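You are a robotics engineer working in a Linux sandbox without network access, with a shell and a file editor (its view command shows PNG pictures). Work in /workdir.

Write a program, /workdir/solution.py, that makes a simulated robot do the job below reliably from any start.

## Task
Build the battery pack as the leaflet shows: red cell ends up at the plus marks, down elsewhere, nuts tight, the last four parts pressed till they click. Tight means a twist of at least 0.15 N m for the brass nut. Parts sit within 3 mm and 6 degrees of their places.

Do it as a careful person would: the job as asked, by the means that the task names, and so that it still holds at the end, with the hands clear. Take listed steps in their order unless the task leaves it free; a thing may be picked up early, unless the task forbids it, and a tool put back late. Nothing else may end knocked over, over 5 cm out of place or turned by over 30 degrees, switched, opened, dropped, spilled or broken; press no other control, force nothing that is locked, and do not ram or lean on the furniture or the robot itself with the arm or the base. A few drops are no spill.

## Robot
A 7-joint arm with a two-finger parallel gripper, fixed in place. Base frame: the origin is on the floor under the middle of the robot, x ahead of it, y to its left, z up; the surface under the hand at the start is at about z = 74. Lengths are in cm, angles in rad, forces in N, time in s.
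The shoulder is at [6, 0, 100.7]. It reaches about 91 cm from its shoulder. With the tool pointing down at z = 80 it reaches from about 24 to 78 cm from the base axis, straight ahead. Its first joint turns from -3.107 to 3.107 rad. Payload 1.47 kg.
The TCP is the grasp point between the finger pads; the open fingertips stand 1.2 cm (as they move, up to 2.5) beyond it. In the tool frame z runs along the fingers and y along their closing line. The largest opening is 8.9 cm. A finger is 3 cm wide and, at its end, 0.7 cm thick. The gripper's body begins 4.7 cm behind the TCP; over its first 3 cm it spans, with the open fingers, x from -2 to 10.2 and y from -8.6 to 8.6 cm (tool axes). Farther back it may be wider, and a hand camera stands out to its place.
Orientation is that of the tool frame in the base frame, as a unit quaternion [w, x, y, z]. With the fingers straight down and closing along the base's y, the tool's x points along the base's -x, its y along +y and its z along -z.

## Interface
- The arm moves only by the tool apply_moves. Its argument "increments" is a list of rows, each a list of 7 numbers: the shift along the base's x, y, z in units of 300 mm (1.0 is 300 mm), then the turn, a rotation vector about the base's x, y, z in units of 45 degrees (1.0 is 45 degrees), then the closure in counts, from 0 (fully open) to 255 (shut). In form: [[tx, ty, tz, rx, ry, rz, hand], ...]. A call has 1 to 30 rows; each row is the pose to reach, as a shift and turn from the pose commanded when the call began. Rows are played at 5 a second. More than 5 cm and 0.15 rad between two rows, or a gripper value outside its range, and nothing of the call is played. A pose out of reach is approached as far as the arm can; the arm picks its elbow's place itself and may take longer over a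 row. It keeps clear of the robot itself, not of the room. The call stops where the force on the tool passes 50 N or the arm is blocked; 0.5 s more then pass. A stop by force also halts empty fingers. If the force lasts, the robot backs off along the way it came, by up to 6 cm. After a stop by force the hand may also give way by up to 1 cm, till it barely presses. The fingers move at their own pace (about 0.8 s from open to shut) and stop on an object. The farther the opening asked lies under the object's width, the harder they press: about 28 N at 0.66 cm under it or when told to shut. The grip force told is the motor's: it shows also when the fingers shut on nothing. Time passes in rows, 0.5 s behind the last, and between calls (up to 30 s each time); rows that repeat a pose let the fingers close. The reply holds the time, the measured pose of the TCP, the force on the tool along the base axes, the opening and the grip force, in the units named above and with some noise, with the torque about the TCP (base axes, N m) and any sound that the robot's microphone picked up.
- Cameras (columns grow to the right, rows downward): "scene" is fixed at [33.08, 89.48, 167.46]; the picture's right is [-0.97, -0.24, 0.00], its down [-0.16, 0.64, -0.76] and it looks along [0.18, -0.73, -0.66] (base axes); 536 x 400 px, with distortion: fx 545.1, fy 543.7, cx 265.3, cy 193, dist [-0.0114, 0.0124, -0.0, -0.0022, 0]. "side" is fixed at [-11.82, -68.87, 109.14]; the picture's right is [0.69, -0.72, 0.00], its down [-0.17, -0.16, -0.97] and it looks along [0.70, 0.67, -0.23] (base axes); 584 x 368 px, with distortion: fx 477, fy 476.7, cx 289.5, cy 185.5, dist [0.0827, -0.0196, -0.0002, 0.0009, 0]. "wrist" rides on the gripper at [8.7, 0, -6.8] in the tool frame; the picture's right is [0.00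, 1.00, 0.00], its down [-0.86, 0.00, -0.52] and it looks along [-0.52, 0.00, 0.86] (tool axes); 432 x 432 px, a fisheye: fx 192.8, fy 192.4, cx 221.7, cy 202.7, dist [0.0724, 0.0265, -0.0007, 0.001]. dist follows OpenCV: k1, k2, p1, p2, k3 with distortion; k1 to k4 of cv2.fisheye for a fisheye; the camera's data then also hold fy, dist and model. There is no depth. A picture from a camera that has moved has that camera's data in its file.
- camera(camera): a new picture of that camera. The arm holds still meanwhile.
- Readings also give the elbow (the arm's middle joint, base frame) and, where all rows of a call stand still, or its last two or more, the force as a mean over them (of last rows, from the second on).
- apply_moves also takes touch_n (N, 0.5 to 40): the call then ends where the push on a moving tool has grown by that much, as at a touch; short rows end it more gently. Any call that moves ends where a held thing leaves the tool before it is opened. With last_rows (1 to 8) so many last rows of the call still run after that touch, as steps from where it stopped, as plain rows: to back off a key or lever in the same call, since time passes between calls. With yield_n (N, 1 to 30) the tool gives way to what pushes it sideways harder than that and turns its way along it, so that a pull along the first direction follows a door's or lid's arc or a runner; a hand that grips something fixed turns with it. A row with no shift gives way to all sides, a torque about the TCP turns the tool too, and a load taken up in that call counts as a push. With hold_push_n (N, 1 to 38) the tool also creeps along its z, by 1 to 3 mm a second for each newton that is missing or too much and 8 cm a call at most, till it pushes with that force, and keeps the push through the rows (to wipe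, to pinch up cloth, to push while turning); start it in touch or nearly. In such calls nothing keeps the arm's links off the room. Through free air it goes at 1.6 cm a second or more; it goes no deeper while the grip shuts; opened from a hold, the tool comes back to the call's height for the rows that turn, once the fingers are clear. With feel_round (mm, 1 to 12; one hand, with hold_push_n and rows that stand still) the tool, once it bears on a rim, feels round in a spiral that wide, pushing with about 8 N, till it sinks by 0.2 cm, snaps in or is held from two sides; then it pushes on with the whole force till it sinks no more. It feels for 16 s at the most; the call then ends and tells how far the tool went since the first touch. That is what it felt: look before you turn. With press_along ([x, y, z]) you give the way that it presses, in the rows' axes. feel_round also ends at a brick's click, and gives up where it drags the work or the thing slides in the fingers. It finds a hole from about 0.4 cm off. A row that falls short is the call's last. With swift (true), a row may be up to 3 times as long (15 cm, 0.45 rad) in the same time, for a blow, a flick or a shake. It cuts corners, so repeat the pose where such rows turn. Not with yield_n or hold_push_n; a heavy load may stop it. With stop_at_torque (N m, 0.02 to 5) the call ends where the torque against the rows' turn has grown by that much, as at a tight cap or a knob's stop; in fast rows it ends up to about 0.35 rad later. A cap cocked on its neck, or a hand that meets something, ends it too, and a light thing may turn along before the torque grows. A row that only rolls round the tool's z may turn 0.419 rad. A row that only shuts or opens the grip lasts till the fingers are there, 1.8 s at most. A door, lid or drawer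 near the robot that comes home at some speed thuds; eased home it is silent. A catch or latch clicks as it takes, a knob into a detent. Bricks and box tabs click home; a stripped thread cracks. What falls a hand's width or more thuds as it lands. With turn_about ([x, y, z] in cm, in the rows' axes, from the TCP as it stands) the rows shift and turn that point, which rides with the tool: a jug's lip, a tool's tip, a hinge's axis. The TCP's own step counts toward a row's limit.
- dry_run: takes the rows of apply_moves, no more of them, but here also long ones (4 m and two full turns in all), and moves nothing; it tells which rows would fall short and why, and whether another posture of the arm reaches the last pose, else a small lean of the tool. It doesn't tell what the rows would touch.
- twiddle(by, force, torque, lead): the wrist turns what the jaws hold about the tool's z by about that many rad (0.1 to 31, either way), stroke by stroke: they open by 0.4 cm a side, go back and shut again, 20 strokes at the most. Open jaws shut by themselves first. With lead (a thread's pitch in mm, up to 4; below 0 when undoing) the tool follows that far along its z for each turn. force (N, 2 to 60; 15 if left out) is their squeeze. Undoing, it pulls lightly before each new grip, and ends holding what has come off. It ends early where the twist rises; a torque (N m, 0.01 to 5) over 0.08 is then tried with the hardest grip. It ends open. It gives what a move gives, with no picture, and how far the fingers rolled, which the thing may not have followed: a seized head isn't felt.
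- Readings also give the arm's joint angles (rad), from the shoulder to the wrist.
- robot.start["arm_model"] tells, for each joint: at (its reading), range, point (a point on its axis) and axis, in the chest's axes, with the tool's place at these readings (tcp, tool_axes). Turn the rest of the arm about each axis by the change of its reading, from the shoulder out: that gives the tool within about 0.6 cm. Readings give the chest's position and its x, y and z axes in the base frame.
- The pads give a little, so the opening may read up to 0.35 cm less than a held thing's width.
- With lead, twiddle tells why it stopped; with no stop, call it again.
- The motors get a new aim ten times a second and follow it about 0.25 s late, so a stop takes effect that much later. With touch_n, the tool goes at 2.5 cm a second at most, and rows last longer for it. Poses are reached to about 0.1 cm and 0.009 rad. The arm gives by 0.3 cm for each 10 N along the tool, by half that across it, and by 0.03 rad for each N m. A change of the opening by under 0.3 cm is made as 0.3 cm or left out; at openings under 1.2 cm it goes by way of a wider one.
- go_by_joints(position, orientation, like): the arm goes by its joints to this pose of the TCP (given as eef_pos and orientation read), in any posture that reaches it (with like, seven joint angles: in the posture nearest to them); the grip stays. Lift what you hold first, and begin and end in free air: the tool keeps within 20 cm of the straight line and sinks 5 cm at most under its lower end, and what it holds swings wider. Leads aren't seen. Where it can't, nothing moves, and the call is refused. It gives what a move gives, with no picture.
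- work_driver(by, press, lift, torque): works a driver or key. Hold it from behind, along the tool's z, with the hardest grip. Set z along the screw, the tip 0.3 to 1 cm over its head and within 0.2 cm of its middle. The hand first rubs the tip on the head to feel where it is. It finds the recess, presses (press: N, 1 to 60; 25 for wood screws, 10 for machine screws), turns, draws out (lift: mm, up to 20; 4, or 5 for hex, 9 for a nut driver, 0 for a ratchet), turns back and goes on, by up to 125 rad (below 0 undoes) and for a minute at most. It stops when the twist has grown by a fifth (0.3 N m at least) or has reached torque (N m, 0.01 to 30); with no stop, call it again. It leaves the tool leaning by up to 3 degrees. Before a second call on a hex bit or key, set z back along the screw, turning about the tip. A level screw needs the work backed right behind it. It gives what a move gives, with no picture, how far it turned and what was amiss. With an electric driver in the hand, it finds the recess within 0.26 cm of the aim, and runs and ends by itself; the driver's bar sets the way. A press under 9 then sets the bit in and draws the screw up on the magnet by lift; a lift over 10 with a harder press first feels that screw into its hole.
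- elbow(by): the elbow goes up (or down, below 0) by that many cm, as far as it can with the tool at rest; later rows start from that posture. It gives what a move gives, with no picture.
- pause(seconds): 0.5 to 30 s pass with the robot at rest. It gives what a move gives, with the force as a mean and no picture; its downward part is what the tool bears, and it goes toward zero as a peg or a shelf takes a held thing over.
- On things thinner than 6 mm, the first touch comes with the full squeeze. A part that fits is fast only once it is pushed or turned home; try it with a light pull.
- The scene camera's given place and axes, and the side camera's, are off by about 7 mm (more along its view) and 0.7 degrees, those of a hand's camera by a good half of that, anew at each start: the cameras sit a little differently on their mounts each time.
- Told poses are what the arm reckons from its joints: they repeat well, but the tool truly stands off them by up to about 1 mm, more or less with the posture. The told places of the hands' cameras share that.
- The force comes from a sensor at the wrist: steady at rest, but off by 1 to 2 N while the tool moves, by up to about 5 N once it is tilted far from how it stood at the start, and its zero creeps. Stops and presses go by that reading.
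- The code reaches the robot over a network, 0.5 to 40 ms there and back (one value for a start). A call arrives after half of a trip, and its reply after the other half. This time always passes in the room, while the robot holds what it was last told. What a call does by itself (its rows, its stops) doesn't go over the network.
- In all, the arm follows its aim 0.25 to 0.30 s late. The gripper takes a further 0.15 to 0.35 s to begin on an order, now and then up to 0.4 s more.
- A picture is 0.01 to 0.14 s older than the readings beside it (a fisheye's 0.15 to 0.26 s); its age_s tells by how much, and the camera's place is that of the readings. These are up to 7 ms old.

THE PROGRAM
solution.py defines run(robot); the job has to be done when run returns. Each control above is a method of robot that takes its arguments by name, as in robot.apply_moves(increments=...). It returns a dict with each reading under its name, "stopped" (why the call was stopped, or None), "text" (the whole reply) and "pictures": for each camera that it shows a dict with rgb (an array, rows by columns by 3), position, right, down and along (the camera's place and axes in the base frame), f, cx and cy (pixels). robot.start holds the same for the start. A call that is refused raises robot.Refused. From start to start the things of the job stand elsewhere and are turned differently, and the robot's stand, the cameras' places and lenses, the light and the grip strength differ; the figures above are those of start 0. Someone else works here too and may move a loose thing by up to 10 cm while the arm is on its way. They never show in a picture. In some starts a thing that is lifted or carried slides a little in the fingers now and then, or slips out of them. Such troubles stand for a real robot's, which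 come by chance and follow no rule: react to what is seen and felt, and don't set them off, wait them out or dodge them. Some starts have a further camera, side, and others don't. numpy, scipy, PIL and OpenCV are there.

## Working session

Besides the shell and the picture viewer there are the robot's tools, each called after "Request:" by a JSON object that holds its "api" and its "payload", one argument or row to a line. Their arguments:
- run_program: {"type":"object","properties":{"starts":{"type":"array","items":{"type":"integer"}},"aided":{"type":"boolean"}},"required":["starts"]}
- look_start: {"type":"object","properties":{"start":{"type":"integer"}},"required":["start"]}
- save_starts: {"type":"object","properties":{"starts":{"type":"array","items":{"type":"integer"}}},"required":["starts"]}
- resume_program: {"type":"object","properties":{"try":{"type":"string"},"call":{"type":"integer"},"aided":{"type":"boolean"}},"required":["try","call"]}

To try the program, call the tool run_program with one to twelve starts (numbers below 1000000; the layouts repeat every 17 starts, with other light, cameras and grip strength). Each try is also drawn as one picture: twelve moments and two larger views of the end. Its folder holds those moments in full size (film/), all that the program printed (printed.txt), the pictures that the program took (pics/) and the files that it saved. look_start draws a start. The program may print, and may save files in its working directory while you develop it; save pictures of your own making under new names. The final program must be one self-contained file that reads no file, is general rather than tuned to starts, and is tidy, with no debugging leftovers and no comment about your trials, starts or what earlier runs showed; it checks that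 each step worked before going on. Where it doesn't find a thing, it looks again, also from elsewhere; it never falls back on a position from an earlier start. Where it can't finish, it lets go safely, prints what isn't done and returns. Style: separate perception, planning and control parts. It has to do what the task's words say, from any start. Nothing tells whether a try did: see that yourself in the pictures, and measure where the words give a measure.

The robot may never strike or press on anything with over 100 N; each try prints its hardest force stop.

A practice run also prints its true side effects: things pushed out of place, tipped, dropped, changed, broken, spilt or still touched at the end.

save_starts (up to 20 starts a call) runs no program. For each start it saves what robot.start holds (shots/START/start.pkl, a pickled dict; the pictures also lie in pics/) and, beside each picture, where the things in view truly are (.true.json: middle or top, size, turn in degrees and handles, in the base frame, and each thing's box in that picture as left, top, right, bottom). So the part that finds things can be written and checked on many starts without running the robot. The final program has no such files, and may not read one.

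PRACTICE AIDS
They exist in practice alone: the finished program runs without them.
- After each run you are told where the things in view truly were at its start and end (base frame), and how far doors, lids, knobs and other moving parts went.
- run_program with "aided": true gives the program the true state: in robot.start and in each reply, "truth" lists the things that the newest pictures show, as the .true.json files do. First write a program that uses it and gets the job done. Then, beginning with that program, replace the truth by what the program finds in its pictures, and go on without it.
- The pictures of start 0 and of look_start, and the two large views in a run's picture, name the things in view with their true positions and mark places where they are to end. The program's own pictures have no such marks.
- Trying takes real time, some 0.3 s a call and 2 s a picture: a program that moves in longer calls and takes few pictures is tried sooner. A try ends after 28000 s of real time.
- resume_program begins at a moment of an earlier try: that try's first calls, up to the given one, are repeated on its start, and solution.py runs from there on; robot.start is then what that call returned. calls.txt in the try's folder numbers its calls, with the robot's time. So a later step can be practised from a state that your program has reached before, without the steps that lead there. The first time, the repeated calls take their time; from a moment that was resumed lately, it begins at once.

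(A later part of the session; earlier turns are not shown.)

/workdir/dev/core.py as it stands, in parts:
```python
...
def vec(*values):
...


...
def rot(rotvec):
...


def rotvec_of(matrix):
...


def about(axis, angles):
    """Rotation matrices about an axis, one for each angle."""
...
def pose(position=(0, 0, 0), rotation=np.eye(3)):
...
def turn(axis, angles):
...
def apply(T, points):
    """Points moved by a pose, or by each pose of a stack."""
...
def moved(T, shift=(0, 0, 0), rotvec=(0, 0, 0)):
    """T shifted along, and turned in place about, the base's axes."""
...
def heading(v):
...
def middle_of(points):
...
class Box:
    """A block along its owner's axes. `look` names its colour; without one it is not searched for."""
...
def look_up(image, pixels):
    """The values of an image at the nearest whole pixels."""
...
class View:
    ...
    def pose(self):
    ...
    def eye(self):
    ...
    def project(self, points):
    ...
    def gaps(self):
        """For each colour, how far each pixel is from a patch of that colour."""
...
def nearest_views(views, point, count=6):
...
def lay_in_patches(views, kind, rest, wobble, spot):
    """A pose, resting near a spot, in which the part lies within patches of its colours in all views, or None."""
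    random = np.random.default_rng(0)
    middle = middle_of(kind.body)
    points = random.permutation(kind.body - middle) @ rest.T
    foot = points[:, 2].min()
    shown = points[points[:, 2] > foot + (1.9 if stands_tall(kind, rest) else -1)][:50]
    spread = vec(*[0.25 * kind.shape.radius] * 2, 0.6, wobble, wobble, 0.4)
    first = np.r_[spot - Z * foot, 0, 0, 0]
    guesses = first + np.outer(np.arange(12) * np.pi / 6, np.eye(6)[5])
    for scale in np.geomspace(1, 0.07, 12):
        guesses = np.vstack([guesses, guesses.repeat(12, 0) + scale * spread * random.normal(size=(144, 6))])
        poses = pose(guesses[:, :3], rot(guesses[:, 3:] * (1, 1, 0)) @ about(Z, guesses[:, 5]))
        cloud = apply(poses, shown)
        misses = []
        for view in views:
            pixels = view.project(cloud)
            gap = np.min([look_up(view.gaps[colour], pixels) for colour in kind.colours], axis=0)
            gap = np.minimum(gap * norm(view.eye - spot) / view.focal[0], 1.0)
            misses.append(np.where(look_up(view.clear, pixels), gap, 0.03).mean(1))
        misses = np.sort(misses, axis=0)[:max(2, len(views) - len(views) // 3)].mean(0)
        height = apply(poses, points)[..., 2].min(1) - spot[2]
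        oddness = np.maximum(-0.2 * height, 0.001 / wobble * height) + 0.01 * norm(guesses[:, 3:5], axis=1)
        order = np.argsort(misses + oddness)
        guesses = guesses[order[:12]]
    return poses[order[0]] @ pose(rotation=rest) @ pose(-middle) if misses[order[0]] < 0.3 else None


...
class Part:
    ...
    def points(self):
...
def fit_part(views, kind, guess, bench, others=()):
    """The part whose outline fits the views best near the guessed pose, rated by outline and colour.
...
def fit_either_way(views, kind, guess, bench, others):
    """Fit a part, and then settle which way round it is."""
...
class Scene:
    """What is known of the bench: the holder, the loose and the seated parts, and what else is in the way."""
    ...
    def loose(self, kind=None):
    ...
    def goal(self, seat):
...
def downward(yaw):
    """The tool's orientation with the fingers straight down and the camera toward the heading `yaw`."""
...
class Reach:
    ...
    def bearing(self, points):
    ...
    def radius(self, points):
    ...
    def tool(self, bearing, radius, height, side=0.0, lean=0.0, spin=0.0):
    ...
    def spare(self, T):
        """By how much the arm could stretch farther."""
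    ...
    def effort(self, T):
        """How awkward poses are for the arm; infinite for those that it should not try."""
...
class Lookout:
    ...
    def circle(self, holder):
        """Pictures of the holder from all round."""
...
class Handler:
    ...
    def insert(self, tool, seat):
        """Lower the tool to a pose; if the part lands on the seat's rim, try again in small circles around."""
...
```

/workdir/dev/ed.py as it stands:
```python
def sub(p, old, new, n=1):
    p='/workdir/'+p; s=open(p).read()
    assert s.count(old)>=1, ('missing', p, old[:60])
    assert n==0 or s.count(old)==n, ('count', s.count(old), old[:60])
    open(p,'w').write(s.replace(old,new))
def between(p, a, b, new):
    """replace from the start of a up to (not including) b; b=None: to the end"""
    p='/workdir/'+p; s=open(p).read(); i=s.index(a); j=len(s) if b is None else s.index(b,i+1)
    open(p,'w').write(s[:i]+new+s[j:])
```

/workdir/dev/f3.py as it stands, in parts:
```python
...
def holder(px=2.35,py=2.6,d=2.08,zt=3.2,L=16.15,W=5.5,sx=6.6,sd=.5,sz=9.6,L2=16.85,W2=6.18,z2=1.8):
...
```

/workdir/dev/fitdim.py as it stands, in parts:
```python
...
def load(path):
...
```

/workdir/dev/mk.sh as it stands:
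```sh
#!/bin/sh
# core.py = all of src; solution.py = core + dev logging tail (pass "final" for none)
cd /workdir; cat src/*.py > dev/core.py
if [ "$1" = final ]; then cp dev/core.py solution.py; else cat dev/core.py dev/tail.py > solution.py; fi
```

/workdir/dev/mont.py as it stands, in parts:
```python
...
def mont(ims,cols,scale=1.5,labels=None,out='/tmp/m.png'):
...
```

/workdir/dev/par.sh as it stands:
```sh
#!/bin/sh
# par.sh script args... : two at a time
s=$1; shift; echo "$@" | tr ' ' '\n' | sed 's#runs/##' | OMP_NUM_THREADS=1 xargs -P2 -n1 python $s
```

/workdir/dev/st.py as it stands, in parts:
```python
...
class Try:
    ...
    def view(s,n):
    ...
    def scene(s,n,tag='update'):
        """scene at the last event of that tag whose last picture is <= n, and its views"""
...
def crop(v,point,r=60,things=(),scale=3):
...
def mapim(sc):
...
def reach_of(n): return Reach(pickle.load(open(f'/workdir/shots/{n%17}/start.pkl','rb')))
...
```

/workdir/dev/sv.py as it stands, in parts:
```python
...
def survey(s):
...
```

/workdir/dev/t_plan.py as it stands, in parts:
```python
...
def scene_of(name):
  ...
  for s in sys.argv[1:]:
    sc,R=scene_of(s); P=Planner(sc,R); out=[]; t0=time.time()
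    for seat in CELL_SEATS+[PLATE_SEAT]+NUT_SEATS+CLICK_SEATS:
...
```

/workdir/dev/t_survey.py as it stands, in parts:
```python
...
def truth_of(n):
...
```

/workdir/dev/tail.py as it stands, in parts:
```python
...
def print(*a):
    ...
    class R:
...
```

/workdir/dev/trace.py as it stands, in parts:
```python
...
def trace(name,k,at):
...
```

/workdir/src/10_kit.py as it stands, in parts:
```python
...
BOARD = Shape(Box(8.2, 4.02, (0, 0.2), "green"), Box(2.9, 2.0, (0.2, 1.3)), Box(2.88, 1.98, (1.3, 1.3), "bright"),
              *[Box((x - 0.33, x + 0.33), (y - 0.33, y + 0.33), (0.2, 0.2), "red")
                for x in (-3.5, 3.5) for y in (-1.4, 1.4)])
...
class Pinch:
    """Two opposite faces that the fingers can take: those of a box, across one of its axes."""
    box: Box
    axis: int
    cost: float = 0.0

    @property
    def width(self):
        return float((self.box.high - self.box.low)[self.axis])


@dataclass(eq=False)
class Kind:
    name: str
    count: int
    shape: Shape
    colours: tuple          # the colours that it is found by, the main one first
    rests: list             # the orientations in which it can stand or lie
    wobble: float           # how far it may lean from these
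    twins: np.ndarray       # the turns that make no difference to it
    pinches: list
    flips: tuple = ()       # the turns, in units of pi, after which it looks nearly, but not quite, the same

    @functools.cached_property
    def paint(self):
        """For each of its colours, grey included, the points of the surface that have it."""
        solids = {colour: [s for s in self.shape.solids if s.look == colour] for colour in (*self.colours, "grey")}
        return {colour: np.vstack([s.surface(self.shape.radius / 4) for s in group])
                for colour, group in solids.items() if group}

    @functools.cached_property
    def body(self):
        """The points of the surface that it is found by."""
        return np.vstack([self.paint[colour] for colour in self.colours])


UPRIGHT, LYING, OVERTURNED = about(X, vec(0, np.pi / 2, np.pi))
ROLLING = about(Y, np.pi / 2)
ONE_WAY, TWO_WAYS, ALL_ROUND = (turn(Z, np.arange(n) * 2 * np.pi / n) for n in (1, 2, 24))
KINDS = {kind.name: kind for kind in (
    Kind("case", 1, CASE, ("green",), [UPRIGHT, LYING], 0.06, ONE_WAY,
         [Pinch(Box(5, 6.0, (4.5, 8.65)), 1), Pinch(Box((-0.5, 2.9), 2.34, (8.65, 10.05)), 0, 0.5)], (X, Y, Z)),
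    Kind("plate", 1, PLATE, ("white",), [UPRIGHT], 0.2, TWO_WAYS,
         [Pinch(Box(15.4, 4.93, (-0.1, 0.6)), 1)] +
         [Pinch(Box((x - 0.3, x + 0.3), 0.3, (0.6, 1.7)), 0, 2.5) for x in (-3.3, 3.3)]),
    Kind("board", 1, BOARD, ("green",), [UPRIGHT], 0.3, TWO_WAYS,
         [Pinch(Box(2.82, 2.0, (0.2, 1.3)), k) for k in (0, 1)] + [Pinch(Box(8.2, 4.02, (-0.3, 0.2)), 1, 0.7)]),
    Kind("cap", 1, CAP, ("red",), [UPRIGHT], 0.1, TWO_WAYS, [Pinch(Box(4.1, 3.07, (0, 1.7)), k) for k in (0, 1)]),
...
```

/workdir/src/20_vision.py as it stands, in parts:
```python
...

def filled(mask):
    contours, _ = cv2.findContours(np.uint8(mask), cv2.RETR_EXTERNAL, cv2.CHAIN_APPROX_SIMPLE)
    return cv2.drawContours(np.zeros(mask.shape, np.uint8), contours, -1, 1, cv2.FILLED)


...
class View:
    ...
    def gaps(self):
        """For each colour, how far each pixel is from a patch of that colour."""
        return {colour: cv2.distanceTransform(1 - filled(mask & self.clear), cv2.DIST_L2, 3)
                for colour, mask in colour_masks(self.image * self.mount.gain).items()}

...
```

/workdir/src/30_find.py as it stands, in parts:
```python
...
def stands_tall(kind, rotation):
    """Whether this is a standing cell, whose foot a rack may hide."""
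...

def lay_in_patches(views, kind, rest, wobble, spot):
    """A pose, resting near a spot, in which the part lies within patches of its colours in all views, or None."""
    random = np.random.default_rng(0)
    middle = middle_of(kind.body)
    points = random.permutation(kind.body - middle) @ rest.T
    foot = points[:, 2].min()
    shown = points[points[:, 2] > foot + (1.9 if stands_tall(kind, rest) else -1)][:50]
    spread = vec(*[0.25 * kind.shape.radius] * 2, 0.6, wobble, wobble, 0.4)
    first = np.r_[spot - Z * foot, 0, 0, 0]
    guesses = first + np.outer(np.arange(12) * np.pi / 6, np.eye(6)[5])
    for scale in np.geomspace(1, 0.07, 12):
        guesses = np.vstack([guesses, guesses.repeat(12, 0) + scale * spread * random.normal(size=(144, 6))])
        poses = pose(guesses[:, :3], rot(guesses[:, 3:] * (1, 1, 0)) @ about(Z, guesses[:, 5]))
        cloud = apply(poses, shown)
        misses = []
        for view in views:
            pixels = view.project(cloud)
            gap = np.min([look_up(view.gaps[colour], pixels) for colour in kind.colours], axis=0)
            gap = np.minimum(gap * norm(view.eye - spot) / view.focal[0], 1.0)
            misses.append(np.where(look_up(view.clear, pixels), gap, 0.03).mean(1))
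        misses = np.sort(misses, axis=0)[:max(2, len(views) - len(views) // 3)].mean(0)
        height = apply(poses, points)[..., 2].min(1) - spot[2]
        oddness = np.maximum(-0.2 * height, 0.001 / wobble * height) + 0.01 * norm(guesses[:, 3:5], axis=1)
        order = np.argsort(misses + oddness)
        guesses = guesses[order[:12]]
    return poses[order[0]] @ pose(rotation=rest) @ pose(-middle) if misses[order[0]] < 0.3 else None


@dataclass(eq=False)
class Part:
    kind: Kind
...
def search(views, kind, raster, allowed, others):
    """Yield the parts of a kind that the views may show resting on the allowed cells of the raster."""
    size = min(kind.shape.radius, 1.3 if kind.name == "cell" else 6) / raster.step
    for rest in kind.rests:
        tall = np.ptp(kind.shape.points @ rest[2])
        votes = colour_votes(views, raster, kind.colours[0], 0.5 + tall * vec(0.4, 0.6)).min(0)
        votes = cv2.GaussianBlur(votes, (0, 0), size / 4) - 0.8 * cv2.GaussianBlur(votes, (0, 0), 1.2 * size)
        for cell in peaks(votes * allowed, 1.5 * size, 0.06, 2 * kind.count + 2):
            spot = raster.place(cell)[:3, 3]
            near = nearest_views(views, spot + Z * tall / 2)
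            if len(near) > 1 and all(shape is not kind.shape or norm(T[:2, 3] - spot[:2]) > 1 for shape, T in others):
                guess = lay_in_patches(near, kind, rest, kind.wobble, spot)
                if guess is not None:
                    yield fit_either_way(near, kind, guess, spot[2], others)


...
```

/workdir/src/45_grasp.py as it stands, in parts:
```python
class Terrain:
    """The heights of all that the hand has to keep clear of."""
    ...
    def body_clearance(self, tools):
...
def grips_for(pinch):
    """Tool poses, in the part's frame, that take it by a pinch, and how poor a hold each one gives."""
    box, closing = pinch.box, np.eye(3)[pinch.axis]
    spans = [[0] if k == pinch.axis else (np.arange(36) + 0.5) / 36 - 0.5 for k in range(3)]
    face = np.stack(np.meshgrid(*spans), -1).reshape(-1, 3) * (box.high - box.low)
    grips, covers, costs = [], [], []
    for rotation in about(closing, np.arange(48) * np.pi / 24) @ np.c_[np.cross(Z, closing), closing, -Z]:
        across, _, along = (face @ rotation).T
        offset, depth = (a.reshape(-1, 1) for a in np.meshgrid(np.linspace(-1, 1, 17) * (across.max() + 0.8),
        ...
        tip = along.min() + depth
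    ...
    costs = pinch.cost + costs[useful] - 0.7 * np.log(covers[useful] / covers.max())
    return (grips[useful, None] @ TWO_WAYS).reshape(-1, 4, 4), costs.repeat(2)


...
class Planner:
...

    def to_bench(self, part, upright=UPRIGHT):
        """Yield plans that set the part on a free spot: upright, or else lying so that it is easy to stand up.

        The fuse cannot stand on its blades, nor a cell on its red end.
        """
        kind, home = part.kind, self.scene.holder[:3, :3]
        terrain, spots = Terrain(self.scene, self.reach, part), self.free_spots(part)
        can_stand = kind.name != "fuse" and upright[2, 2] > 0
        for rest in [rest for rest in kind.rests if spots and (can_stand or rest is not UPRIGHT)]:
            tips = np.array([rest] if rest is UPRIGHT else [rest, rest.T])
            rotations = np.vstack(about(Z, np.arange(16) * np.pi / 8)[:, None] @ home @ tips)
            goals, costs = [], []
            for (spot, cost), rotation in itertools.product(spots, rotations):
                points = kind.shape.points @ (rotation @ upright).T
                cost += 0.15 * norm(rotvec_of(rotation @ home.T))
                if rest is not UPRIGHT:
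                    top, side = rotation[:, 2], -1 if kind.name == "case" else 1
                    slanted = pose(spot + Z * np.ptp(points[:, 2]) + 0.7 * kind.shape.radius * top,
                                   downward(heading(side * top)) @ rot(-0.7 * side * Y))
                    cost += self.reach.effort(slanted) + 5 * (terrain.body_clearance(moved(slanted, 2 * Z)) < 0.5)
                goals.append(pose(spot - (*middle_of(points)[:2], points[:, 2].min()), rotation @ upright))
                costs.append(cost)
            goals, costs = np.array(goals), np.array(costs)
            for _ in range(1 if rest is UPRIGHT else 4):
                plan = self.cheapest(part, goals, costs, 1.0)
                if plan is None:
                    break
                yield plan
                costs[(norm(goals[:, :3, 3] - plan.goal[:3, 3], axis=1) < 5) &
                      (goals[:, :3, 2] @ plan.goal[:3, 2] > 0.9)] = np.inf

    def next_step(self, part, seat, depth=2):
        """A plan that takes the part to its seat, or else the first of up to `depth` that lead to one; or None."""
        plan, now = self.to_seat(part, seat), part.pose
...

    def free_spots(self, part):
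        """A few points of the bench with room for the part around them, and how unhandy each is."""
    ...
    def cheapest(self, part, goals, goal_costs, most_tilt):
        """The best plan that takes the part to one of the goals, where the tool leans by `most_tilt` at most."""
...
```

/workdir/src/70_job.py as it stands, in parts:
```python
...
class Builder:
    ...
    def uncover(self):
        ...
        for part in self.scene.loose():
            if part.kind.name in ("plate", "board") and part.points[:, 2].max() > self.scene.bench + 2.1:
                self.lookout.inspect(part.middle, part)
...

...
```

```bash
cd /workdir && cat > /tmp/a.py <<'E'
import sys; sys.path.insert(0,'/workdir/dev')
from trace import *
name='029_start3'
sc=Try(name).scene(20,'after')[0]
for x in {tuple(x['centre']) for x in truth_of(3) if x['name']=='battery cell'}:
    if min(norm(p.middle-x)+(p.score<.5) for p in sc.parts)>.9: print(name,x); trace(name,'cell',vec(*x[:2]))
print([ (x['centre'],x['tilt'],x['yaw']) for x in truth_of(4) if x['name']=='circuit board'][:1])
x=[x for x in truth_of(4) if x['name']=='circuit board'][0]
trace('029_start4','board',vec(*x['centre'][:2]))
t=Try('029_start4'); sc,V,_=t.scene(20,'after'); b=sc.loose(KINDS['board'])[0]
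ims=[crop(v,vec(*x['centre']),r=48,scale=3,things=[(BOARD,b.pose)]) for v in nearest_views(V,vec(*x['centre']))]
mont(ims,6,0.85)
E
python /tmp/a.py
```

```text
029_start3 (61.7, 12.3, 77.8)
 spot [61.83 12.21 74.06] 1.0 True [18, 17, 20, 4, 19, 7]
 spot [61.42 13.8  74.06] 1.0 True [17, 18, 20, 4, 7, 19]
 spot [61.82 13.41 74.06] 0.0 True [18, 17, 20, 4, 19, 7]
    cell[61.78 14.9  76.47] t87 s1.00 -> cell[61.71 14.29 76.78] t87 s0.19 258 yaw -100
[([71.5, 17.0, 75.8], 40, -1.0)]
 spot [69.62 17.35 74.  ] 1.0 True [19, 18, 20, 16, 17, 8]
    board[71.33 18.03 76.38] t71 s1.00 -> board[71.26 18.29 75.83] t74 s0.25 280 yaw 13
    board[71.26 18.29 75.83] t74 s1.00 -> board[71.31 18.37 75.64] t76 s0.26 219 yaw 13
```

View /tmp/m.png

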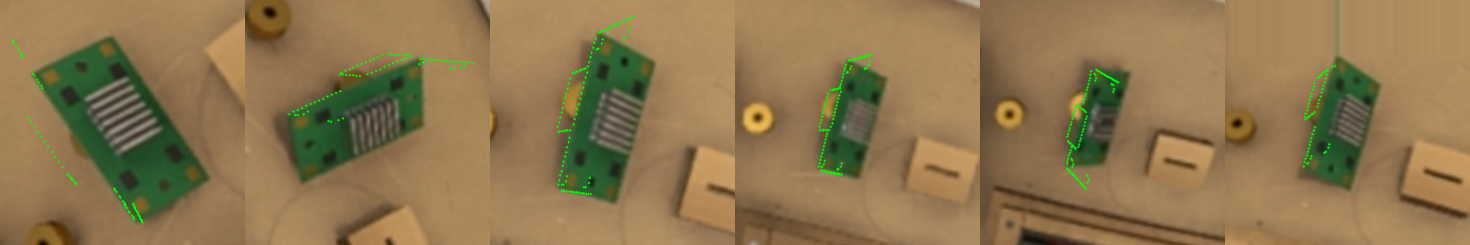

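```bash
cd /workdir && python - <<'E'
import sys; sys.path.insert(0,'dev')
from ed import *
sub('src/30_find.py',"""        oddness = np.maximum(-0.2 * height, 0.001 / wobble * height) + 0.01 * norm(guesses[:, 3:5], axis=1)
""","""        lean, astray = norm(guesses[:, 3:5], axis=1), norm(guesses[:, :2] - spot[:2], axis=1) / kind.shape.radius
        oddness = np.maximum(-0.2 * height, 0.001 / wobble * height) + 0.01 * lean + 0.05 * (lean ** 4 + astray ** 4)
""")
E
sh dev/mk.sh; sed -i 's/^t=Try.*//; s/^ims=.*//; s/^mont.*//' /tmp/a.py; python /tmp/a.py
```

```text
029_start3 (61.7, 12.3, 77.8)
 spot [61.83 12.21 74.06] 1.0 True [18, 17, 20, 4, 19, 7]
    cell[61.65 13.31 77.32] t0 s1.00 -> cell[61.69 12.76 77.29] t0 s0.20 163 yaw -42
    cell[61.69 12.76 77.29] t0 s1.00 -> cell[61.69 12.76 77.29] t0 s0.20 163 yaw -42
    cell[61.69 12.76 77.27] t180 s1.00 -> cell[61.73 12.33 77.77] t180 s0.74 144 yaw -42
 spot [61.42 13.8  74.06] 1.0 True [17, 18, 20, 4, 7, 19]
 spot [61.82 13.41 74.06] 0.0 True [18, 17, 20, 4, 19, 7]
    cell[61.66 15.25 74.94] t90 s1.00 -> cell[61.58 14.68 74.94] t90 s0.12 257 yaw 83
    cell[61.78 14.97 76.44] t87 s1.00 -> cell[61.71 14.33 76.81] t88 s0.19 264 yaw -119
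[([71.5, 17.0, 75.8], 40, -1.0)]
 spot [69.62 17.35 74.  ] 1.0 True [19, 18, 20, 16, 17, 8]
    board[71.16 17.68 76.86] t32 s1.00 -> board[71.22 17.52 77.06] t37 s0.40 307 yaw 1
    board[71.22 17.52 77.06] t37 s1.00 -> board[71.26 17.51 77.12] t36 s0.38 304 yaw 0
```

```bash
cd /workdir && cat > /tmp/a.py <<'E'
import sys; sys.path.insert(0,'/workdir/dev')
from trace import *
t=Try('029_start4'); sc,V,_=t.scene(20,'after')
for e in t.ev:
    if e[0]=='after':
        for k,P,s,se in e[3]:
            if k=='board' and s>.6 and P[2,2]<.9: T=P
kind=KINDS['board']; near=[v for v in V if v.n in [19, 18, 20, 16, 17, 8]]
p=fit_part(near,kind,T,74.0); print(Part(kind,T),p, p.points[:,2].min())
g=lay_in_patches(near,kind,UPRIGHT,.3,vec(69.62,17.35,74))
for P in (p.pose,g):
    print([ (np.minimum(look_up(v.gaps['green'],v.project(apply(P,kind.body)))*norm(v.eye-P[:3,3])/v.focal[0],1).mean()).round(3) for v in near], len(kind.body))
ims=[]
for v in near:
    m=np.dstack([(v.gaps[c]==0)*255 for c in ('grey','green','red')]).astype(np.uint8)
    m=cv2.resize(m,None,fx=3,fy=3,interpolation=cv2.INTER_NEAREST); c=(v.project(p.middle)+.5)*3
    for q in v.project(apply(p.pose,kind.body)): cv2.circle(m,tuple(np.int32((q+.5)*3)),2,(0,0,255),-1)
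    ims.append(cv2.getRectSubPix(m,(288,288),tuple(map(float,c))))
mont(ims,6,.85)
E
python /tmp/a.py
```

```text
board[71.53 16.93 75.74] t41 s1.00 board[71.52 16.9  75.71] t42 s0.89 73.87020280894038
[np.float64(0.104), np.float64(0.37), np.float64(0.089), np.float64(0.028), np.float64(0.377), np.float64(0.154)] 90
[np.float64(0.204), np.float64(0.419), np.float64(0.161), np.float64(0.04), np.float64(0.531), np.float64(0.233)] 90
```

View /tmp/m.png

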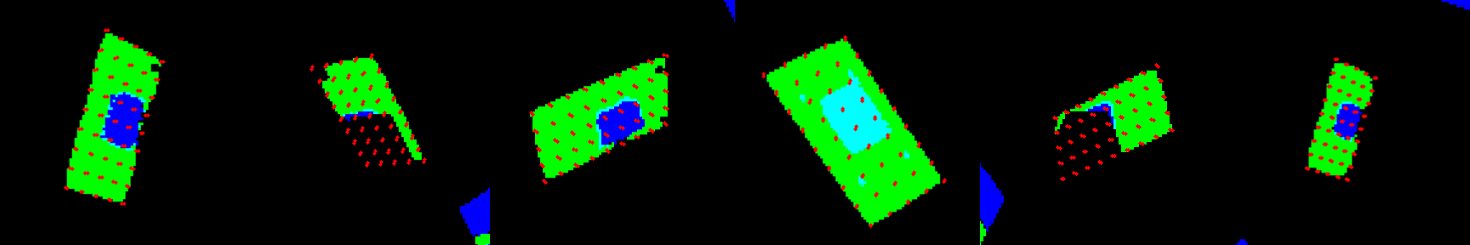

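```bash
cd /workdir && python - <<'E'
import sys; sys.path.insert(0,'dev')
from ed import *
sub('src/30_find.py',"np.maximum(-0.2 * height, 0.001 / wobble * height)","np.maximum(-0.2 * height, 0.015 * height)")
sub('src/30_find.py',"""    for scale in np.geomspace(1, 0.07, 12):
        guesses = np.vstack([guesses, guesses.repeat(12, 0) + scale * spread * random.normal(size=(144, 6))])
""","""    for scale in np.geomspace(1, 0.05, 16):
        steps = scale * spread * random.normal(size=(144, 6))
        steps[::2] += (1 - scale) * np.subtract(*random.choice(guesses, (2, 72)))
        guesses = np.vstack([guesses, guesses.repeat(12, 0) + steps])
""")
E
sh dev/mk.sh; time sh dev/par.sh dev/t_survey.py runs/029* runs/025*
```

```text
029_start10 36s lacks [] 
029_start1 37s lacks [] 
029_start11 32s lacks [] cell[69.9  16.73 77.67] t180 s0.59 e0.1/0; cell[59.38 26.68 77.14] t0 s0.58 e0.1/0; cell[55.1  25.22 77.14] t0 s0.50 e0.1/0
029_start2 37s lacks [] 
029_start3 34s lacks [] 
029_start4 38s lacks ['board', 'nut'] 
029_start8 31s lacks [] 
029_start9 32s lacks [] 
025_start12 35s lacks [] 
025_start16 36s lacks [] 
025_start5 35s lacks [] 
025_start7 35s lacks [] plate[ 59.91 -16.54  74.87] t0 s0.96 e0.3/7
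real	3m38.781s
user	6m56.447s
sys	0m3.852s
```

```bash
cd /workdir && cat > /tmp/a.py <<'E'
import sys; sys.path.insert(0,'/workdir/dev')
from trace import *
trace('029_start4','board',vec(71.5,17))
t=Try('029_start4'); sc,V,_=t.scene(20,'after')
for e in t.ev:
    if e[0]=='after':
        for k,P,s,se in e[3]:
            if k=='board' and s>.6 and P[2,2]<.9: T=P
kind=KINDS['board']; near=[v for v in V if v.n in [19, 18, 20, 16, 17, 8]]
p=fit_part(near,kind,T,74.0); print(Part(kind,T),p, p.points[:,2].min())
g=lay_in_patches(near,kind,UPRIGHT,.3,vec(69.62,17.35,74))
for P in (p.pose,g):
    o=[]
    for v in near:
        px=v.project(apply(P,kind.body))
        o.append(np.where(look_up(v.clear,px),np.minimum(look_up(v.gaps['green'],px)*norm(v.eye-P[:3,3])/v.focal[0],1),.03).mean())
    print(Part(kind,P),np.array(o)*10)
E
python /tmp/a.py
```

```text
 spot [69.62 17.35 74.  ] 1.0 True [19, 18, 20, 16, 17, 8]
    board[71.1  17.47 77.87] t50 s1.00 -> board[70.98 17.29 78.11] t47 s0.34 319 yaw -164
    board[70.98 17.29 78.11] t47 s1.00 -> board[70.99 17.19 78.01] t46 s0.34 315 yaw -166
board[71.53 16.93 75.74] t41 s1.00 board[71.52 16.9  75.71] t42 s0.89 73.87020280894038
board[71.52 16.9  75.71] t42 s1.00 [1.04 0.69 0.89 0.28 0.53 1.54]
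board[71.16 17.74 78.03] t54 s1.00 [1.5  0.29 0.76 0.01 0.23 1.83]
```

```bash
cd /workdir && python - <<'E'
import sys; sys.path.insert(0,'dev')
from ed import *
sub('src/20_vision.py',"""def filled(mask):
    contours, _ = cv2.findContours(np.uint8(mask), cv2.RETR_EXTERNAL, cv2.CHAIN_APPROX_SIMPLE)
    return cv2.drawContours(np.zeros(mask.shape, np.uint8), contours, -1, 1, cv2.FILLED)
""","""def filled(mask, convex=False):
    \"\"\"The patches of a mask without their holes and, if `convex`, without their notches.\"\"\"
    patches = np.zeros(mask.shape, np.uint8)
    for contour in cv2.findContours(np.uint8(mask), cv2.RETR_EXTERNAL, cv2.CHAIN_APPROX_SIMPLE)[0]:
        cv2.fillPoly(patches, [cv2.convexHull(contour) if convex else contour], 1)
    return patches
""")
sub('src/20_vision.py',"""        \"\"\"For each colour, how far each pixel is from a patch of that colour.\"\"\"
        return {colour: cv2.distanceTransform(1 - filled(mask & self.clear), cv2.DIST_L2, 3)""","""        \"\"\"For each colour, how far each pixel is from a patch of it; the fittings of green parts count as green.\"\"\"
        return {colour: cv2.distanceTransform(1 - filled(mask & self.clear, colour == "green"), cv2.DIST_L2, 3)""")
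E
sh dev/mk.sh; python /tmp/a.py;  time sh dev/par.sh dev/t_survey.py runs/029* runs/025*
```

```text
 spot [70.82 17.35 74.  ] 1.0 True [19, 18, 16, 20, 17, 8]
    board[71.13 17.68 77.66] t44 s1.00 -> board[71.22 17.62 77.49] t46 s0.37 273 yaw 5
    board[71.22 17.62 77.49] t46 s1.00 -> board[71.31 17.49 77.5 ] t42 s0.37 284 yaw 2
board[71.53 16.93 75.74] t41 s1.00 board[71.52 16.9  75.71] t42 s0.89 73.87020280894038
board[71.52 16.9  75.71] t42 s1.00 [0.15 0.55 0.19 0.2  0.41 0.5 ]
board[71.07 17.8  77.74] t49 s1.00 [0.85 0.36 0.35 0.1  0.23 1.03]
029_start1 38s lacks [] 
029_start10 39s lacks [] 
029_start11 33s lacks [] cell[69.9  16.73 77.67] t180 s0.59 e0.1/0; cell[59.38 26.68 77.14] t0 s0.58 e0.1/0; cell[55.1  25.22 77.14] t0 s0.50 e0.1/0
029_start2 39s lacks [] 
029_start3 36s lacks [] 
029_start4 41s lacks ['board', 'nut'] 
029_start8 34s lacks [] 
029_start9 35s lacks [] 
025_start12 35s lacks [] 
025_start16 34s lacks [] 
025_start5 34s lacks [] board[ 80.7  -30.71  74.55] t0 s0.78 e0.4/4
025_start7 36s lacks [] plate[ 59.91 -16.54  74.87] t0 s0.96 e0.3/7
real	3m46.626s
user	7m11.211s
sys	0m3.711s
```

```bash
cd /workdir && python - <<'E'
import sys; sys.path.insert(0,'dev')
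from ed import *
sub('src/30_find.py',"np.sort(misses, axis=0)[:max(2, len(views) - len(views) // 3)].mean(0)","np.average(np.sort(misses, axis=0), 0, np.minimum(np.arange(len(views), 0, -1) ** 2, 7))")
E
sh dev/mk.sh; cat >> /tmp/a.py <<'E'
import core
rng=np.random.default_rng
for seed in range(10):
    np.random.default_rng=lambda s: rng(seed)
    g=lay_in_patches(near,kind,UPRIGHT,.3,vec(70.62,17.35,74)); print(Part(kind,g), fit_either_way(near,kind,g,74,[]))
E
python /tmp/a.py
```

```text
 spot [70.82 17.35 74.  ] 1.0 True [19, 18, 16, 20, 17, 8]
    board[71.47 17.78 77.53] t44 s1.00 -> board[71.67 17.85 77.35] t47 s0.35 259 yaw 7
    board[71.67 17.85 77.35] t47 s1.00 -> board[71.57 17.86 77.47] t50 s0.34 232 yaw 1
board[71.53 16.93 75.74] t41 s1.00 board[71.52 16.9  75.71] t42 s0.89 73.87020280894038
board[71.52 16.9  75.71] t42 s1.00 [0.15 0.55 0.19 0.2  0.41 0.5 ]
board[71.27 17.74 77.95] t52 s1.00 [0.62 0.31 0.27 0.02 0.24 0.66]
board[71.42 16.76 76.15] t46 s1.00 board[71.52 16.9  75.72] t42 s0.89
board[71.38 16.91 76.41] t40 s1.00 board[71.52 16.9  75.71] t42 s0.89
board[71.32 17.67 76.9 ] t37 s1.00 board[71.29 17.5  77.18] t36 s0.39
board[71.73 17.72 76.38] t34 s1.00 board[71.53 17.53 76.14] t29 s0.43
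board[71.7  17.63 76.07] t33 s1.00 board[71.53 17.62 76.01] t33 s0.42
board[71.5  17.49 76.59] t28 s1.00 board[71.29 17.51 77.09] t36 s0.40
board[71.31 17.63 76.93] t36 s1.00 board[71.35 17.52 77.07] t37 s0.38
board[71.69 17.74 76.52] t35 s1.00 board[71.53 17.58 76.16] t31 s0.42
board[71.19 17.72 76.92] t38 s1.00 board[71.28 17.51 77.11] t36 s0.39
board[71.56 17.74 76.7 ] t37 s1.00 board[71.48 17.51 77.02] t36 s0.36
```

```bash
cd /workdir && python - <<'E'
import sys; sys.path.insert(0,'dev')
from ed import *
between('src/30_find.py',"def lay_in_patches","@dataclass(eq=False)\nclass Part",'''def patch_misfit(view, clouds, colours):
    """How badly each cloud of points fits the view's patches of these colours: it should fill one, but not jut out."""
    pixels = view.project(clouds)
    gaps = np.min([look_up(view.gaps[colour], pixels) for colour in colours], axis=0)
    gaps = np.minimum(gaps * norm(view.eye - clouds[0, 0]) / view.focal[0], 1.0)
    centred = pixels - pixels.mean(1, keepdims=True)
    areas = np.sqrt(np.abs(np.linalg.det(centred.swapaxes(1, 2) @ centred)))
    return np.where(look_up(view.clear, pixels), gaps, 0.03).mean(1) + 0.08 * (1 - areas / areas.max())


def lay_in_patches(views, kind, rest, wobble, spot):
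    """A pose, resting near a spot, in which the part lies within patches of its colours in most views, or None."""
    random = np.random.default_rng(0)
    middle = middle_of(kind.body)
    points = random.permutation(kind.body - middle) @ rest.T
    foot = points[:, 2].min()
    shown = points[points[:, 2] > foot + (1.9 if stands_tall(kind, rest) else -1)][:50]
    spread = vec(*[0.25 * kind.shape.radius] * 2, 0.6, wobble, wobble, 0.4)
    guesses = np.r_[spot - Z * foot, 0, 0, 0] + np.outer(np.arange(12) * np.pi / 6, np.eye(6)[5])
    for scale in np.geomspace(1, 0.05, 16):
        steps = scale * spread * random.normal(size=(144, 6))
        steps[::2] += (1 - scale) * np.subtract(*random.choice(guesses, (2, 72)))
        guesses = np.vstack([guesses, guesses.repeat(12, 0) + steps])
        poses = pose(guesses[:, :3], rot(guesses[:, 3:] * (1, 1, 0)) @ about(Z, guesses[:, 5]))
        misfits = np.sort([patch_misfit(view, apply(poses, shown), kind.colours) for view in views], axis=0)
        misfits = np.average(misfits, 0, np.minimum(np.arange(len(views), 0, -1) ** 2, 7))
        height = apply(poses, points)[..., 2].min(1) - spot[2]
        lean, astray = norm(guesses[:, 3:5], axis=1), norm(guesses[:, :2] - spot[:2], axis=1) / kind.shape.radius
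        oddness = np.maximum(-0.2 * height, 0.02 * height) + 0.01 * lean + 0.05 * (lean ** 4 + astray ** 4)
        order = np.argsort(misfits + oddness)
        guesses = guesses[order[:12]]
    return poses[order[0]] @ pose(rotation=rest) @ pose(-middle) if misfits[order[0]] < 0.35 else None


''')
E
sh dev/mk.sh; python /tmp/a.py;  time sh dev/par.sh dev/t_survey.py runs/029* runs/025*
```

```text
 spot [70.82 17.35 74.  ] 1.0 True [19, 18, 16, 20, 17, 8]
    board[71.94 17.65 75.31] t9 s1.00 -> board[71.66 17.72 74.65] t0 s0.51 385 yaw -1
    board[71.66 17.72 74.65] t0 s1.00 -> board[71.67 17.71 74.65] t0 s0.52 514 yaw -1
board[71.53 16.93 75.74] t41 s1.00 board[71.52 16.9  75.71] t42 s0.89 73.87020280894038
board[71.52 16.9  75.71] t42 s1.00 [0.15 0.55 0.19 0.2  0.41 0.5 ]
board[71.5 16.9 75.9] t42 s1.00 [0.21 0.55 0.28 0.28 0.3  0.48]
board[71.85 17.71 75.33] t8 s1.00 board[71.67 17.71 74.65] t0 s0.52
board[71.74 17.66 75.44] t10 s1.00 board[71.65 17.72 74.65] t0 s0.52
board[71.54 17.62 76.31] t30 s1.00 board[71.54 17.65 76.15] t34 s0.41
board[71.78 17.63 76.01] t29 s1.00 board[71.55 17.68 76.04] t35 s0.41
board[71.72 17.65 76.11] t31 s1.00 board[71.54 17.64 76.06] t33 s0.41
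board[71.54 17.5  76.48] t27 s1.00 board[71.51 17.61 76.36] t34 s0.40
board[71.7  17.75 75.8 ] t33 s1.00 board[71.55 17.71 75.92] t37 s0.38
board[71.68 17.69 75.64] t27 s1.00 board[71.54 17.69 75.9 ] t34 s0.41
board[71.6  17.66 76.07] t26 s1.00 board[71.54 17.68 76.01] t35 s0.41
board[71.56 17.57 76.49] t29 s1.00 board[71.32 17.52 76.96] t36 s0.39
029_start10 39s lacks [] nut[66.62 17.91 74.75] t9 s0.93 e0.2/9
029_start1 40s lacks [] 
029_start11 35s lacks [] cell[69.9  16.72 77.67] t180 s0.59 e0.1/0; cell[59.38 26.67 77.14] t0 s0.59 e0.1/0; cell[55.1  25.22 77.14] t0 s0.50 e0.1/0
029_start2 39s lacks [] 
029_start3 35s lacks [] 
029_start4 40s lacks ['nut'] board[71.67 17.71 74.65] t0 s0.52 e1.4/40
029_start8 32s lacks [] 
029_start9 36s lacks [] 
025_start12 38s lacks [] 
025_start16 40s lacks [] 
025_start5 39s lacks [] board[ 80.7  -30.71  74.55] t0 s0.78 e0.4/4
025_start7 35s lacks [] 
real	3m53.864s
user	7m25.983s
sys	0m3.782s
```

```bash
cd /workdir && python - <<'E'
import sys; sys.path.insert(0,'dev')
from ed import *
sub('src/10_kit.py','''    @functools.cached_property
    def paint(self):''','''    @property
    def flat(self):
        return np.ptp(self.body[:, 2]) < 1

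    @functools.cached_property
    def paint(self):''')
sub('src/10_kit.py',"UPRIGHT, LYING, OVERTURNED = about(X, vec(0, np.pi / 2, np.pi))","UPRIGHT, PROPPED, LYING, OVERTURNED = about(X, vec(0, 0.7, np.pi / 2, np.pi))")
sub('src/10_kit.py','("green",), [UPRIGHT], 0.3,','("green",), [UPRIGHT], 0.2,')
sub('src/30_find.py',"""    for rest in kind.rests:
        tall""","""    for rest in kind.rests + [PROPPED] * kind.flat:
        tall""")
sub('src/70_job.py','part.kind.name in ("plate", "board") and','part.kind.flat and')
E
sh dev/mk.sh; sed -i 's/UPRIGHT,.3,vec(70/PROPPED,.2,vec(70/' /tmp/a.py; python /tmp/a.py
```

```text
Traceback (most recent call last):
  File "/tmp/a.py", line 3, in <module>
    trace('029_start4','board',vec(71.5,17))
    ~~~~~^^^^^^^^^^^^^^^^^^^^^^^^^^^^^^^^^^^
  File "/workdir/dev/trace.py", line 14, in trace
    core.fit_part=f; core.lay_in_patches=l; sc.candidates(search,V,[KINDS[k]],x[0],42); core.fit_part=fp; core.lay_in_patches=lp
                                            ~~~~~~~~~~~~~^^^^^^^^^^^^^^^^^^^^^^^^^^^^^
  File "/workdir/dev/core.py", line 1024, in candidates
    found = [part for kind in kinds for part in method(views, kind, raster, allowed, self.things(without))]
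                                                ~~~~~~^^^^^^^^^^^^^^^^^^^^^^^^^^^^^^^^^^^^^^^^^^^^^^^^^^^^
  File "/workdir/dev/core.py", line 891, in search
    for rest in kind.rests + [PROPPED] * kind.flat:
                             ~~~~~~~~~~^~~~~~~~~~~
TypeError: can't multiply sequence by non-int of type 'numpy.bool'
```

View /workdir/start0/pics/000_scene.png

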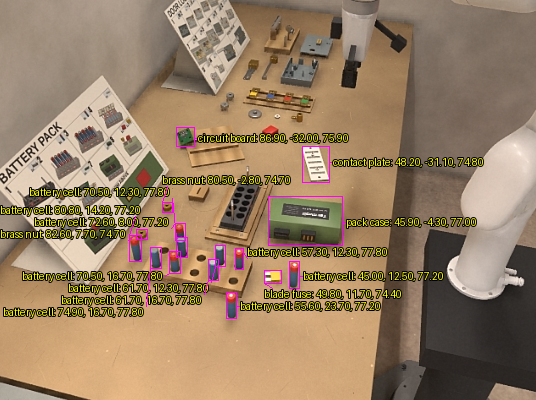

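```bash
cd /workdir && sed -i 's/return np.ptp(self.body\[:, 2\]) < 1/return bool(np.ptp(self.body[:, 2]) < 1)/' src/10_kit.py && sh dev/mk.sh && python /tmp/a.py; cat dev/sv.py; ls runs/022_start17
```

```text
 spot [70.82 17.35 74.  ] 1.0 True [19, 18, 16, 20, 17, 8]
    board[71.52 16.96 75.99] t42 s1.00 -> board[71.52 16.9  75.71] t42 s0.89 378 yaw -1
    board[71.52 16.9  75.71] t42 s1.00 -> board[71.52 16.9  75.71] t42 s0.89 378 yaw -1
 spot [70.42 17.35 74.  ] 1.0 True [19, 18, 16, 20, 17, 8]
    board[71.5  16.97 75.92] t44 s1.00 -> board[71.52 16.9  75.71] t42 s0.89 378 yaw -1
    board[71.52 16.9  75.71] t42 s1.00 -> board[71.52 16.9  75.71] t42 s0.89 378 yaw -1
board[71.53 16.93 75.74] t41 s1.00 board[71.52 16.9  75.71] t42 s0.89 73.87020280894038
board[71.52 16.9  75.71] t42 s1.00 [0.15 0.55 0.19 0.2  0.41 0.5 ]
board[71.5 16.9 75.9] t42 s1.00 [0.21 0.55 0.28 0.28 0.3  0.48]
board[71.48 16.97 76.12] t49 s1.00 board[71.52 16.9  75.71] t42 s0.89
board[71.29 16.85 75.98] t44 s1.00 board[71.52 16.9  75.72] t42 s0.89
board[71.6  17.74 76.21] t32 s1.00 board[71.54 17.64 76.14] t33 s0.41
board[71.48 16.83 75.99] t47 s1.00 board[71.52 16.9  75.71] t42 s0.89
board[71.67 17.64 76.22] t33 s1.00 board[71.54 17.66 76.12] t34 s0.41
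board[71.53 16.86 76.  ] t44 s1.00 board[71.52 16.9  75.71] t42 s0.89
board[71.54 16.85 75.97] t44 s1.00 board[71.52 16.9  75.71] t42 s0.89
board[71.52 16.85 75.98] t46 s1.00 board[71.52 16.9  75.71] t42 s0.89
board[71.52 16.87 76.06] t44 s1.00 board[71.52 16.9  75.71] t42 s0.89
board[71.4  16.76 76.3 ] t50 s1.00 board[71.52 16.9  75.71] t42 s0.89
from fitdim import *
import os,json,glob,time
STARTS=[17,1,2,3,21,5,6,7,8,9,12,0,4]
def views(s):
    f=glob.glob(f'/workdir/runs/022_start{s}/log.pkl')+glob.glob(f'/workdir/runs/006_start{s}/log.pkl')
    V=load(f[0]); V=[v for v in V if v.tag=='cal']+[v for v in V if v.tag!='cal'] if '022' in f[0] else V[8:]+V[:8]
    balance_colours(V[0])
    for v in V: v.opening=round(v.o['gripper_width'],2)
    return V
def truths(s):
    T={}
    for f in glob.glob(f'/workdir/shots/{s%17}/pics/*.true.json'):
        for t in json.load(open(f))['things']: T[tuple(t['centre'])]=t
    return list(T.values())
def survey(s):
    V=views(s); f=f'/tmp/cal{s}.pkl'
    if not os.path.exists(f):
        H=spot_holder(V[0],V[0].eye[:2],30); H=calibrate(V,H); pickle.dump((H,V[0].mount.offset),open(f,'wb'))
    H,V[0].mount.offset=pickle.load(open(f,'rb'))
    return V,H,truths(s)
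calls.txt
film
film.png
log.pkl
pics
printed.txt
solution.py
```

```bash
cd /workdir && cat > dev/l0.py <<'E'
import sys; sys.path.insert(0,'/workdir/dev')
import sv
from st import *
def scene0():
    f='/tmp/sc0.pkl'
    if not os.path.exists(f):
        V,H,T=sv.survey(17); sc=Scene(H); sc.survey(V)
        pickle.dump((H,[(p.kind.name,p.pose,p.score) for p in sc.parts],sc.leaflet,sc.clutter,sc.bare),open(f,'wb'))
        b=sc.loose(KINDS['board'])[0]; ims=[]
        for v in nearest_views(V,b.middle,3):
            cv2.imwrite('/tmp/v.png',v.image[...,::-1]); v.file='/tmp/v.png'; ims.append(crop(v,b.middle,50,[(BOARD,b.pose)],4))
        mont(ims+[cv2.resize(mapim(sc),(400,400))],4,.9)
    H,ps,*m=pickle.load(open(f,'rb')); sc=Scene(H); sc.leaflet,sc.clutter,sc.bare=m; sc.parts=[Part(KINDS[k],P,s) for k,P,s in ps]
    return sc
if __name__=='__main__':
    sc=scene0(); R=reach_of(0); print(sc.parts); b=sc.loose(KINDS['board'])[0]
    print(b.pose, R.radius(b.middle), np.degrees(R.bearing(b.middle)), R.length,R.wrist_back,R.wrist_aside)
    for lean in np.arange(0.3,1.1,.1): print(round(lean,2),[R.spare(R.tool(R.bearing(b.middle),R.radius(b.middle)-2.3*np.sin(lean),z+2.3*np.cos(lean),0,lean)).round(1) for z in (76,85,92)])
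E
python dev/l0.py
```

```text
[plate[ 48.19 -31.08  74.84] t0 s0.98, cap[ 63.5  -41.57  74.79] t0 s0.91, case[45.98 -4.31 76.97] t90 s0.89, nut[80.45 -2.79 74.74] t0 s0.84, cell[72.61  8.01 77.21] t0 s0.83, cell[45.01 12.55 77.22] t0 s0.81, nut[82.53  7.61 74.74] t0 s0.80, cell[57.3  12.35 77.83] t1 s0.79, cell[80.83 14.13 77.21] t0 s0.76, cell[70.63 16.74 77.75] t2 s0.74, board[ 86.92 -31.98  75.57] t21 s0.71, cell[61.72 16.73 77.74] t180 s0.69, fuse[49.84 11.78 74.42] t90 s0.69, cell[61.71 12.37 77.7 ] t180 s0.69, cell[74.92 16.66 77.66] t180 s0.67, cell[70.5  12.33 77.72] t179 s0.65, cell[55.59 23.69 77.22] t0 s0.64]
[[  0.51   0.78   0.35  86.69]
 [ -0.85   0.53   0.05 -32.02]
 [ -0.15  -0.33   0.93  74.96]
 [  0.     0.     0.     1.  ]] 87.01198956766842 -21.57586989890102 64.8879111016185 24.683183 7.6028652153937974
0.3 [np.float64(-6.9), np.float64(-7.3), np.float64(-8.4)]
0.4 [np.float64(-4.7), np.float64(-4.9), np.float64(-5.9)]
0.5 [np.float64(-2.7), np.float64(-2.7), np.float64(-3.5)]
0.6 [np.float64(-1.0), np.float64(-0.7), np.float64(-1.3)]
0.7 [np.float64(0.4), np.float64(1.1), np.float64(0.7)]
0.8 [np.float64(1.5), np.float64(2.5), np.float64(2.4)]
0.9 [np.float64(2.2), np.float64(3.5), np.float64(3.7)]
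1.0 [np.float64(2.5), np.float64(4.2), np.float64(4.7)][ WARN:0@42.613] global loadsave.cpp:1063 imwrite_ Unsupported depth image for selected encoder is fallbacked to CV_8U.
```

View /tmp/m.png

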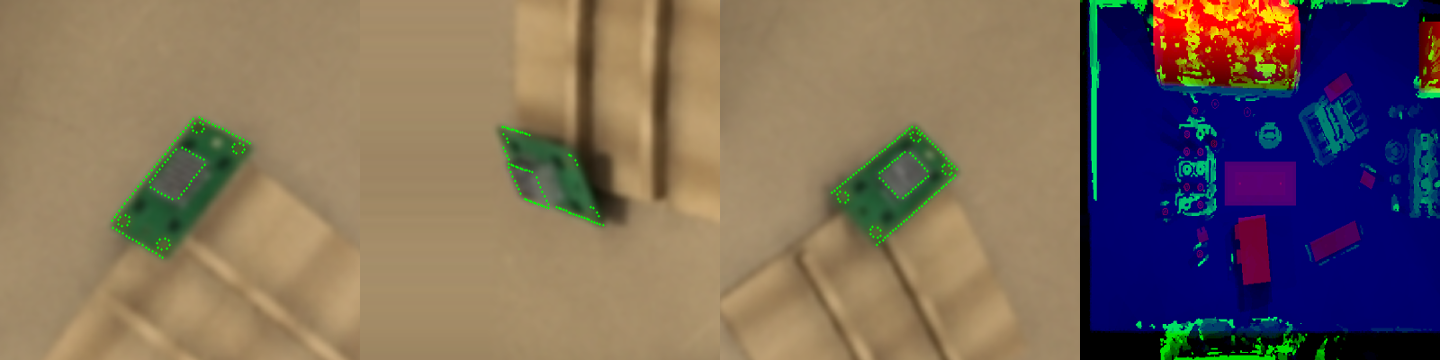

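```bash
cd /workdir && python - <<'E'
import sys; sys.path.insert(0,'dev')
from ed import *
sub('src/10_kit.py','''    """Two opposite faces that the fingers can take: those of a box, across one of its axes."""
    box: Box
    axis: int
    cost: float = 0.0
''','''    """Two opposite faces that the fingers can take: those of a box, turned by `yaw`, across one of its axes."""
    box: Box
    axis: int
    cost: float = 0.0
    yaw: float = 0.0
''')
sub('src/10_kit.py',"""         [Pinch(Box(2.82, 2.0, (0.2, 1.3)), k) for k in (0, 1)] + [Pinch(Box(8.2, 4.02, (-0.3, 0.2)), 1, 0.7)]),""",
"""         [Pinch(Box(2.82, 2.0, (0.2, 1.3)), k) for k in (0, 1)] + [Pinch(Box(8.2, 4.02, (-0.3, 0.2)), 1, 0.7)] +
         [Pinch(Box(0.8, 3.36, (0.2, 1.3)), 1, 5.0, side * np.pi / 4) for side in (-1, 1)]),""")
sub('src/45_grasp.py',"    return (grips[useful, None] @ TWO_WAYS)","    return (turn(Z, pinch.yaw) @ grips[useful, None] @ TWO_WAYS)")
between('src/45_grasp.py',"    def to_bench","    def next_step",'''    def to_bench(self, part, upright=UPRIGHT):
        """Yield plans that set the part on a free spot: upright, lying so that it is easy to stand up, or corner first.

        The fuse cannot stand on its blades, nor a cell on its red end.
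        """
        kind, home = part.kind, self.scene.holder[:3, :3]
        terrain, spots = Terrain(self.scene, self.reach, part), self.free_spots(part)
        choices = [[UPRIGHT]] if kind.name != "fuse" and upright[2, 2] > 0 else []
        choices += [[rest, rest.T] for rest in kind.rests if abs(rest[2, 2]) < 0.5]
        choices += [rot(0.18 * vec(X + Y, X - Y))] * kind.flat
        for rests in choices if spots else ():
            lying, goals, costs = rests[0][2, 2] < 0.5, [], []
            for (spot, cost), spun, rest in itertools.product(spots, about(Z, np.arange(16) * np.pi / 8), rests):
                rotation = spun @ home @ rest
                points = kind.shape.points @ (rotation @ upright).T
                cost += 0.15 * norm(rotvec_of(rotation @ home.T))
                if lying:
                    top, side = rotation[:, 2], -1 if kind.name == "case" else 1
                    slanted = pose(spot + Z * np.ptp(points[:, 2]) + 0.7 * kind.shape.radius * top,
                                   downward(heading(side * top)) @ rot(-0.7 * side * Y))
                    cost += self.reach.effort(slanted) + 5 * (terrain.body_clearance(moved(slanted, 2 * Z)) < 0.5)
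                goals.append(pose(spot - (*middle_of(points)[:2], points[:, 2].min()), rotation @ upright))
                costs.append(cost)
            goals, costs = np.array(goals), np.array(costs)
            for _ in range(4 if lying else 1):
                plan = self.cheapest(part, goals, costs, 1.0)
                if plan is None:
                    break
                yield plan
                costs[(norm(goals[:, :3, 3] - plan.goal[:3, 3], axis=1) < 5) &
                      (goals[:, :3, 2] @ plan.goal[:3, 2] > 0.9)] = np.inf

''')
E
sh dev/mk.sh; cat > /tmp/a.py <<'E'
import sys; sys.path.insert(0,'/workdir/dev')
import t_plan, l0
src=open('/workdir/dev/t_plan.py').read().replace("sc,R=scene_of(s)","sc,R=l0.scene0(),reach_of(0)")
sys.argv=['x','0']; exec(src)
E
python /tmp/a.py
```

```text
0 87s board stage c9.1 w3.4 t48/53 > c0.2 w2.0 t15/0; case stage c4.1 w3.4 t38/53 > c0.4 w6.0 t0/0; fuse stage c2.1 w2.9 t0/0 > c3.5 w2.9 t38/52
```

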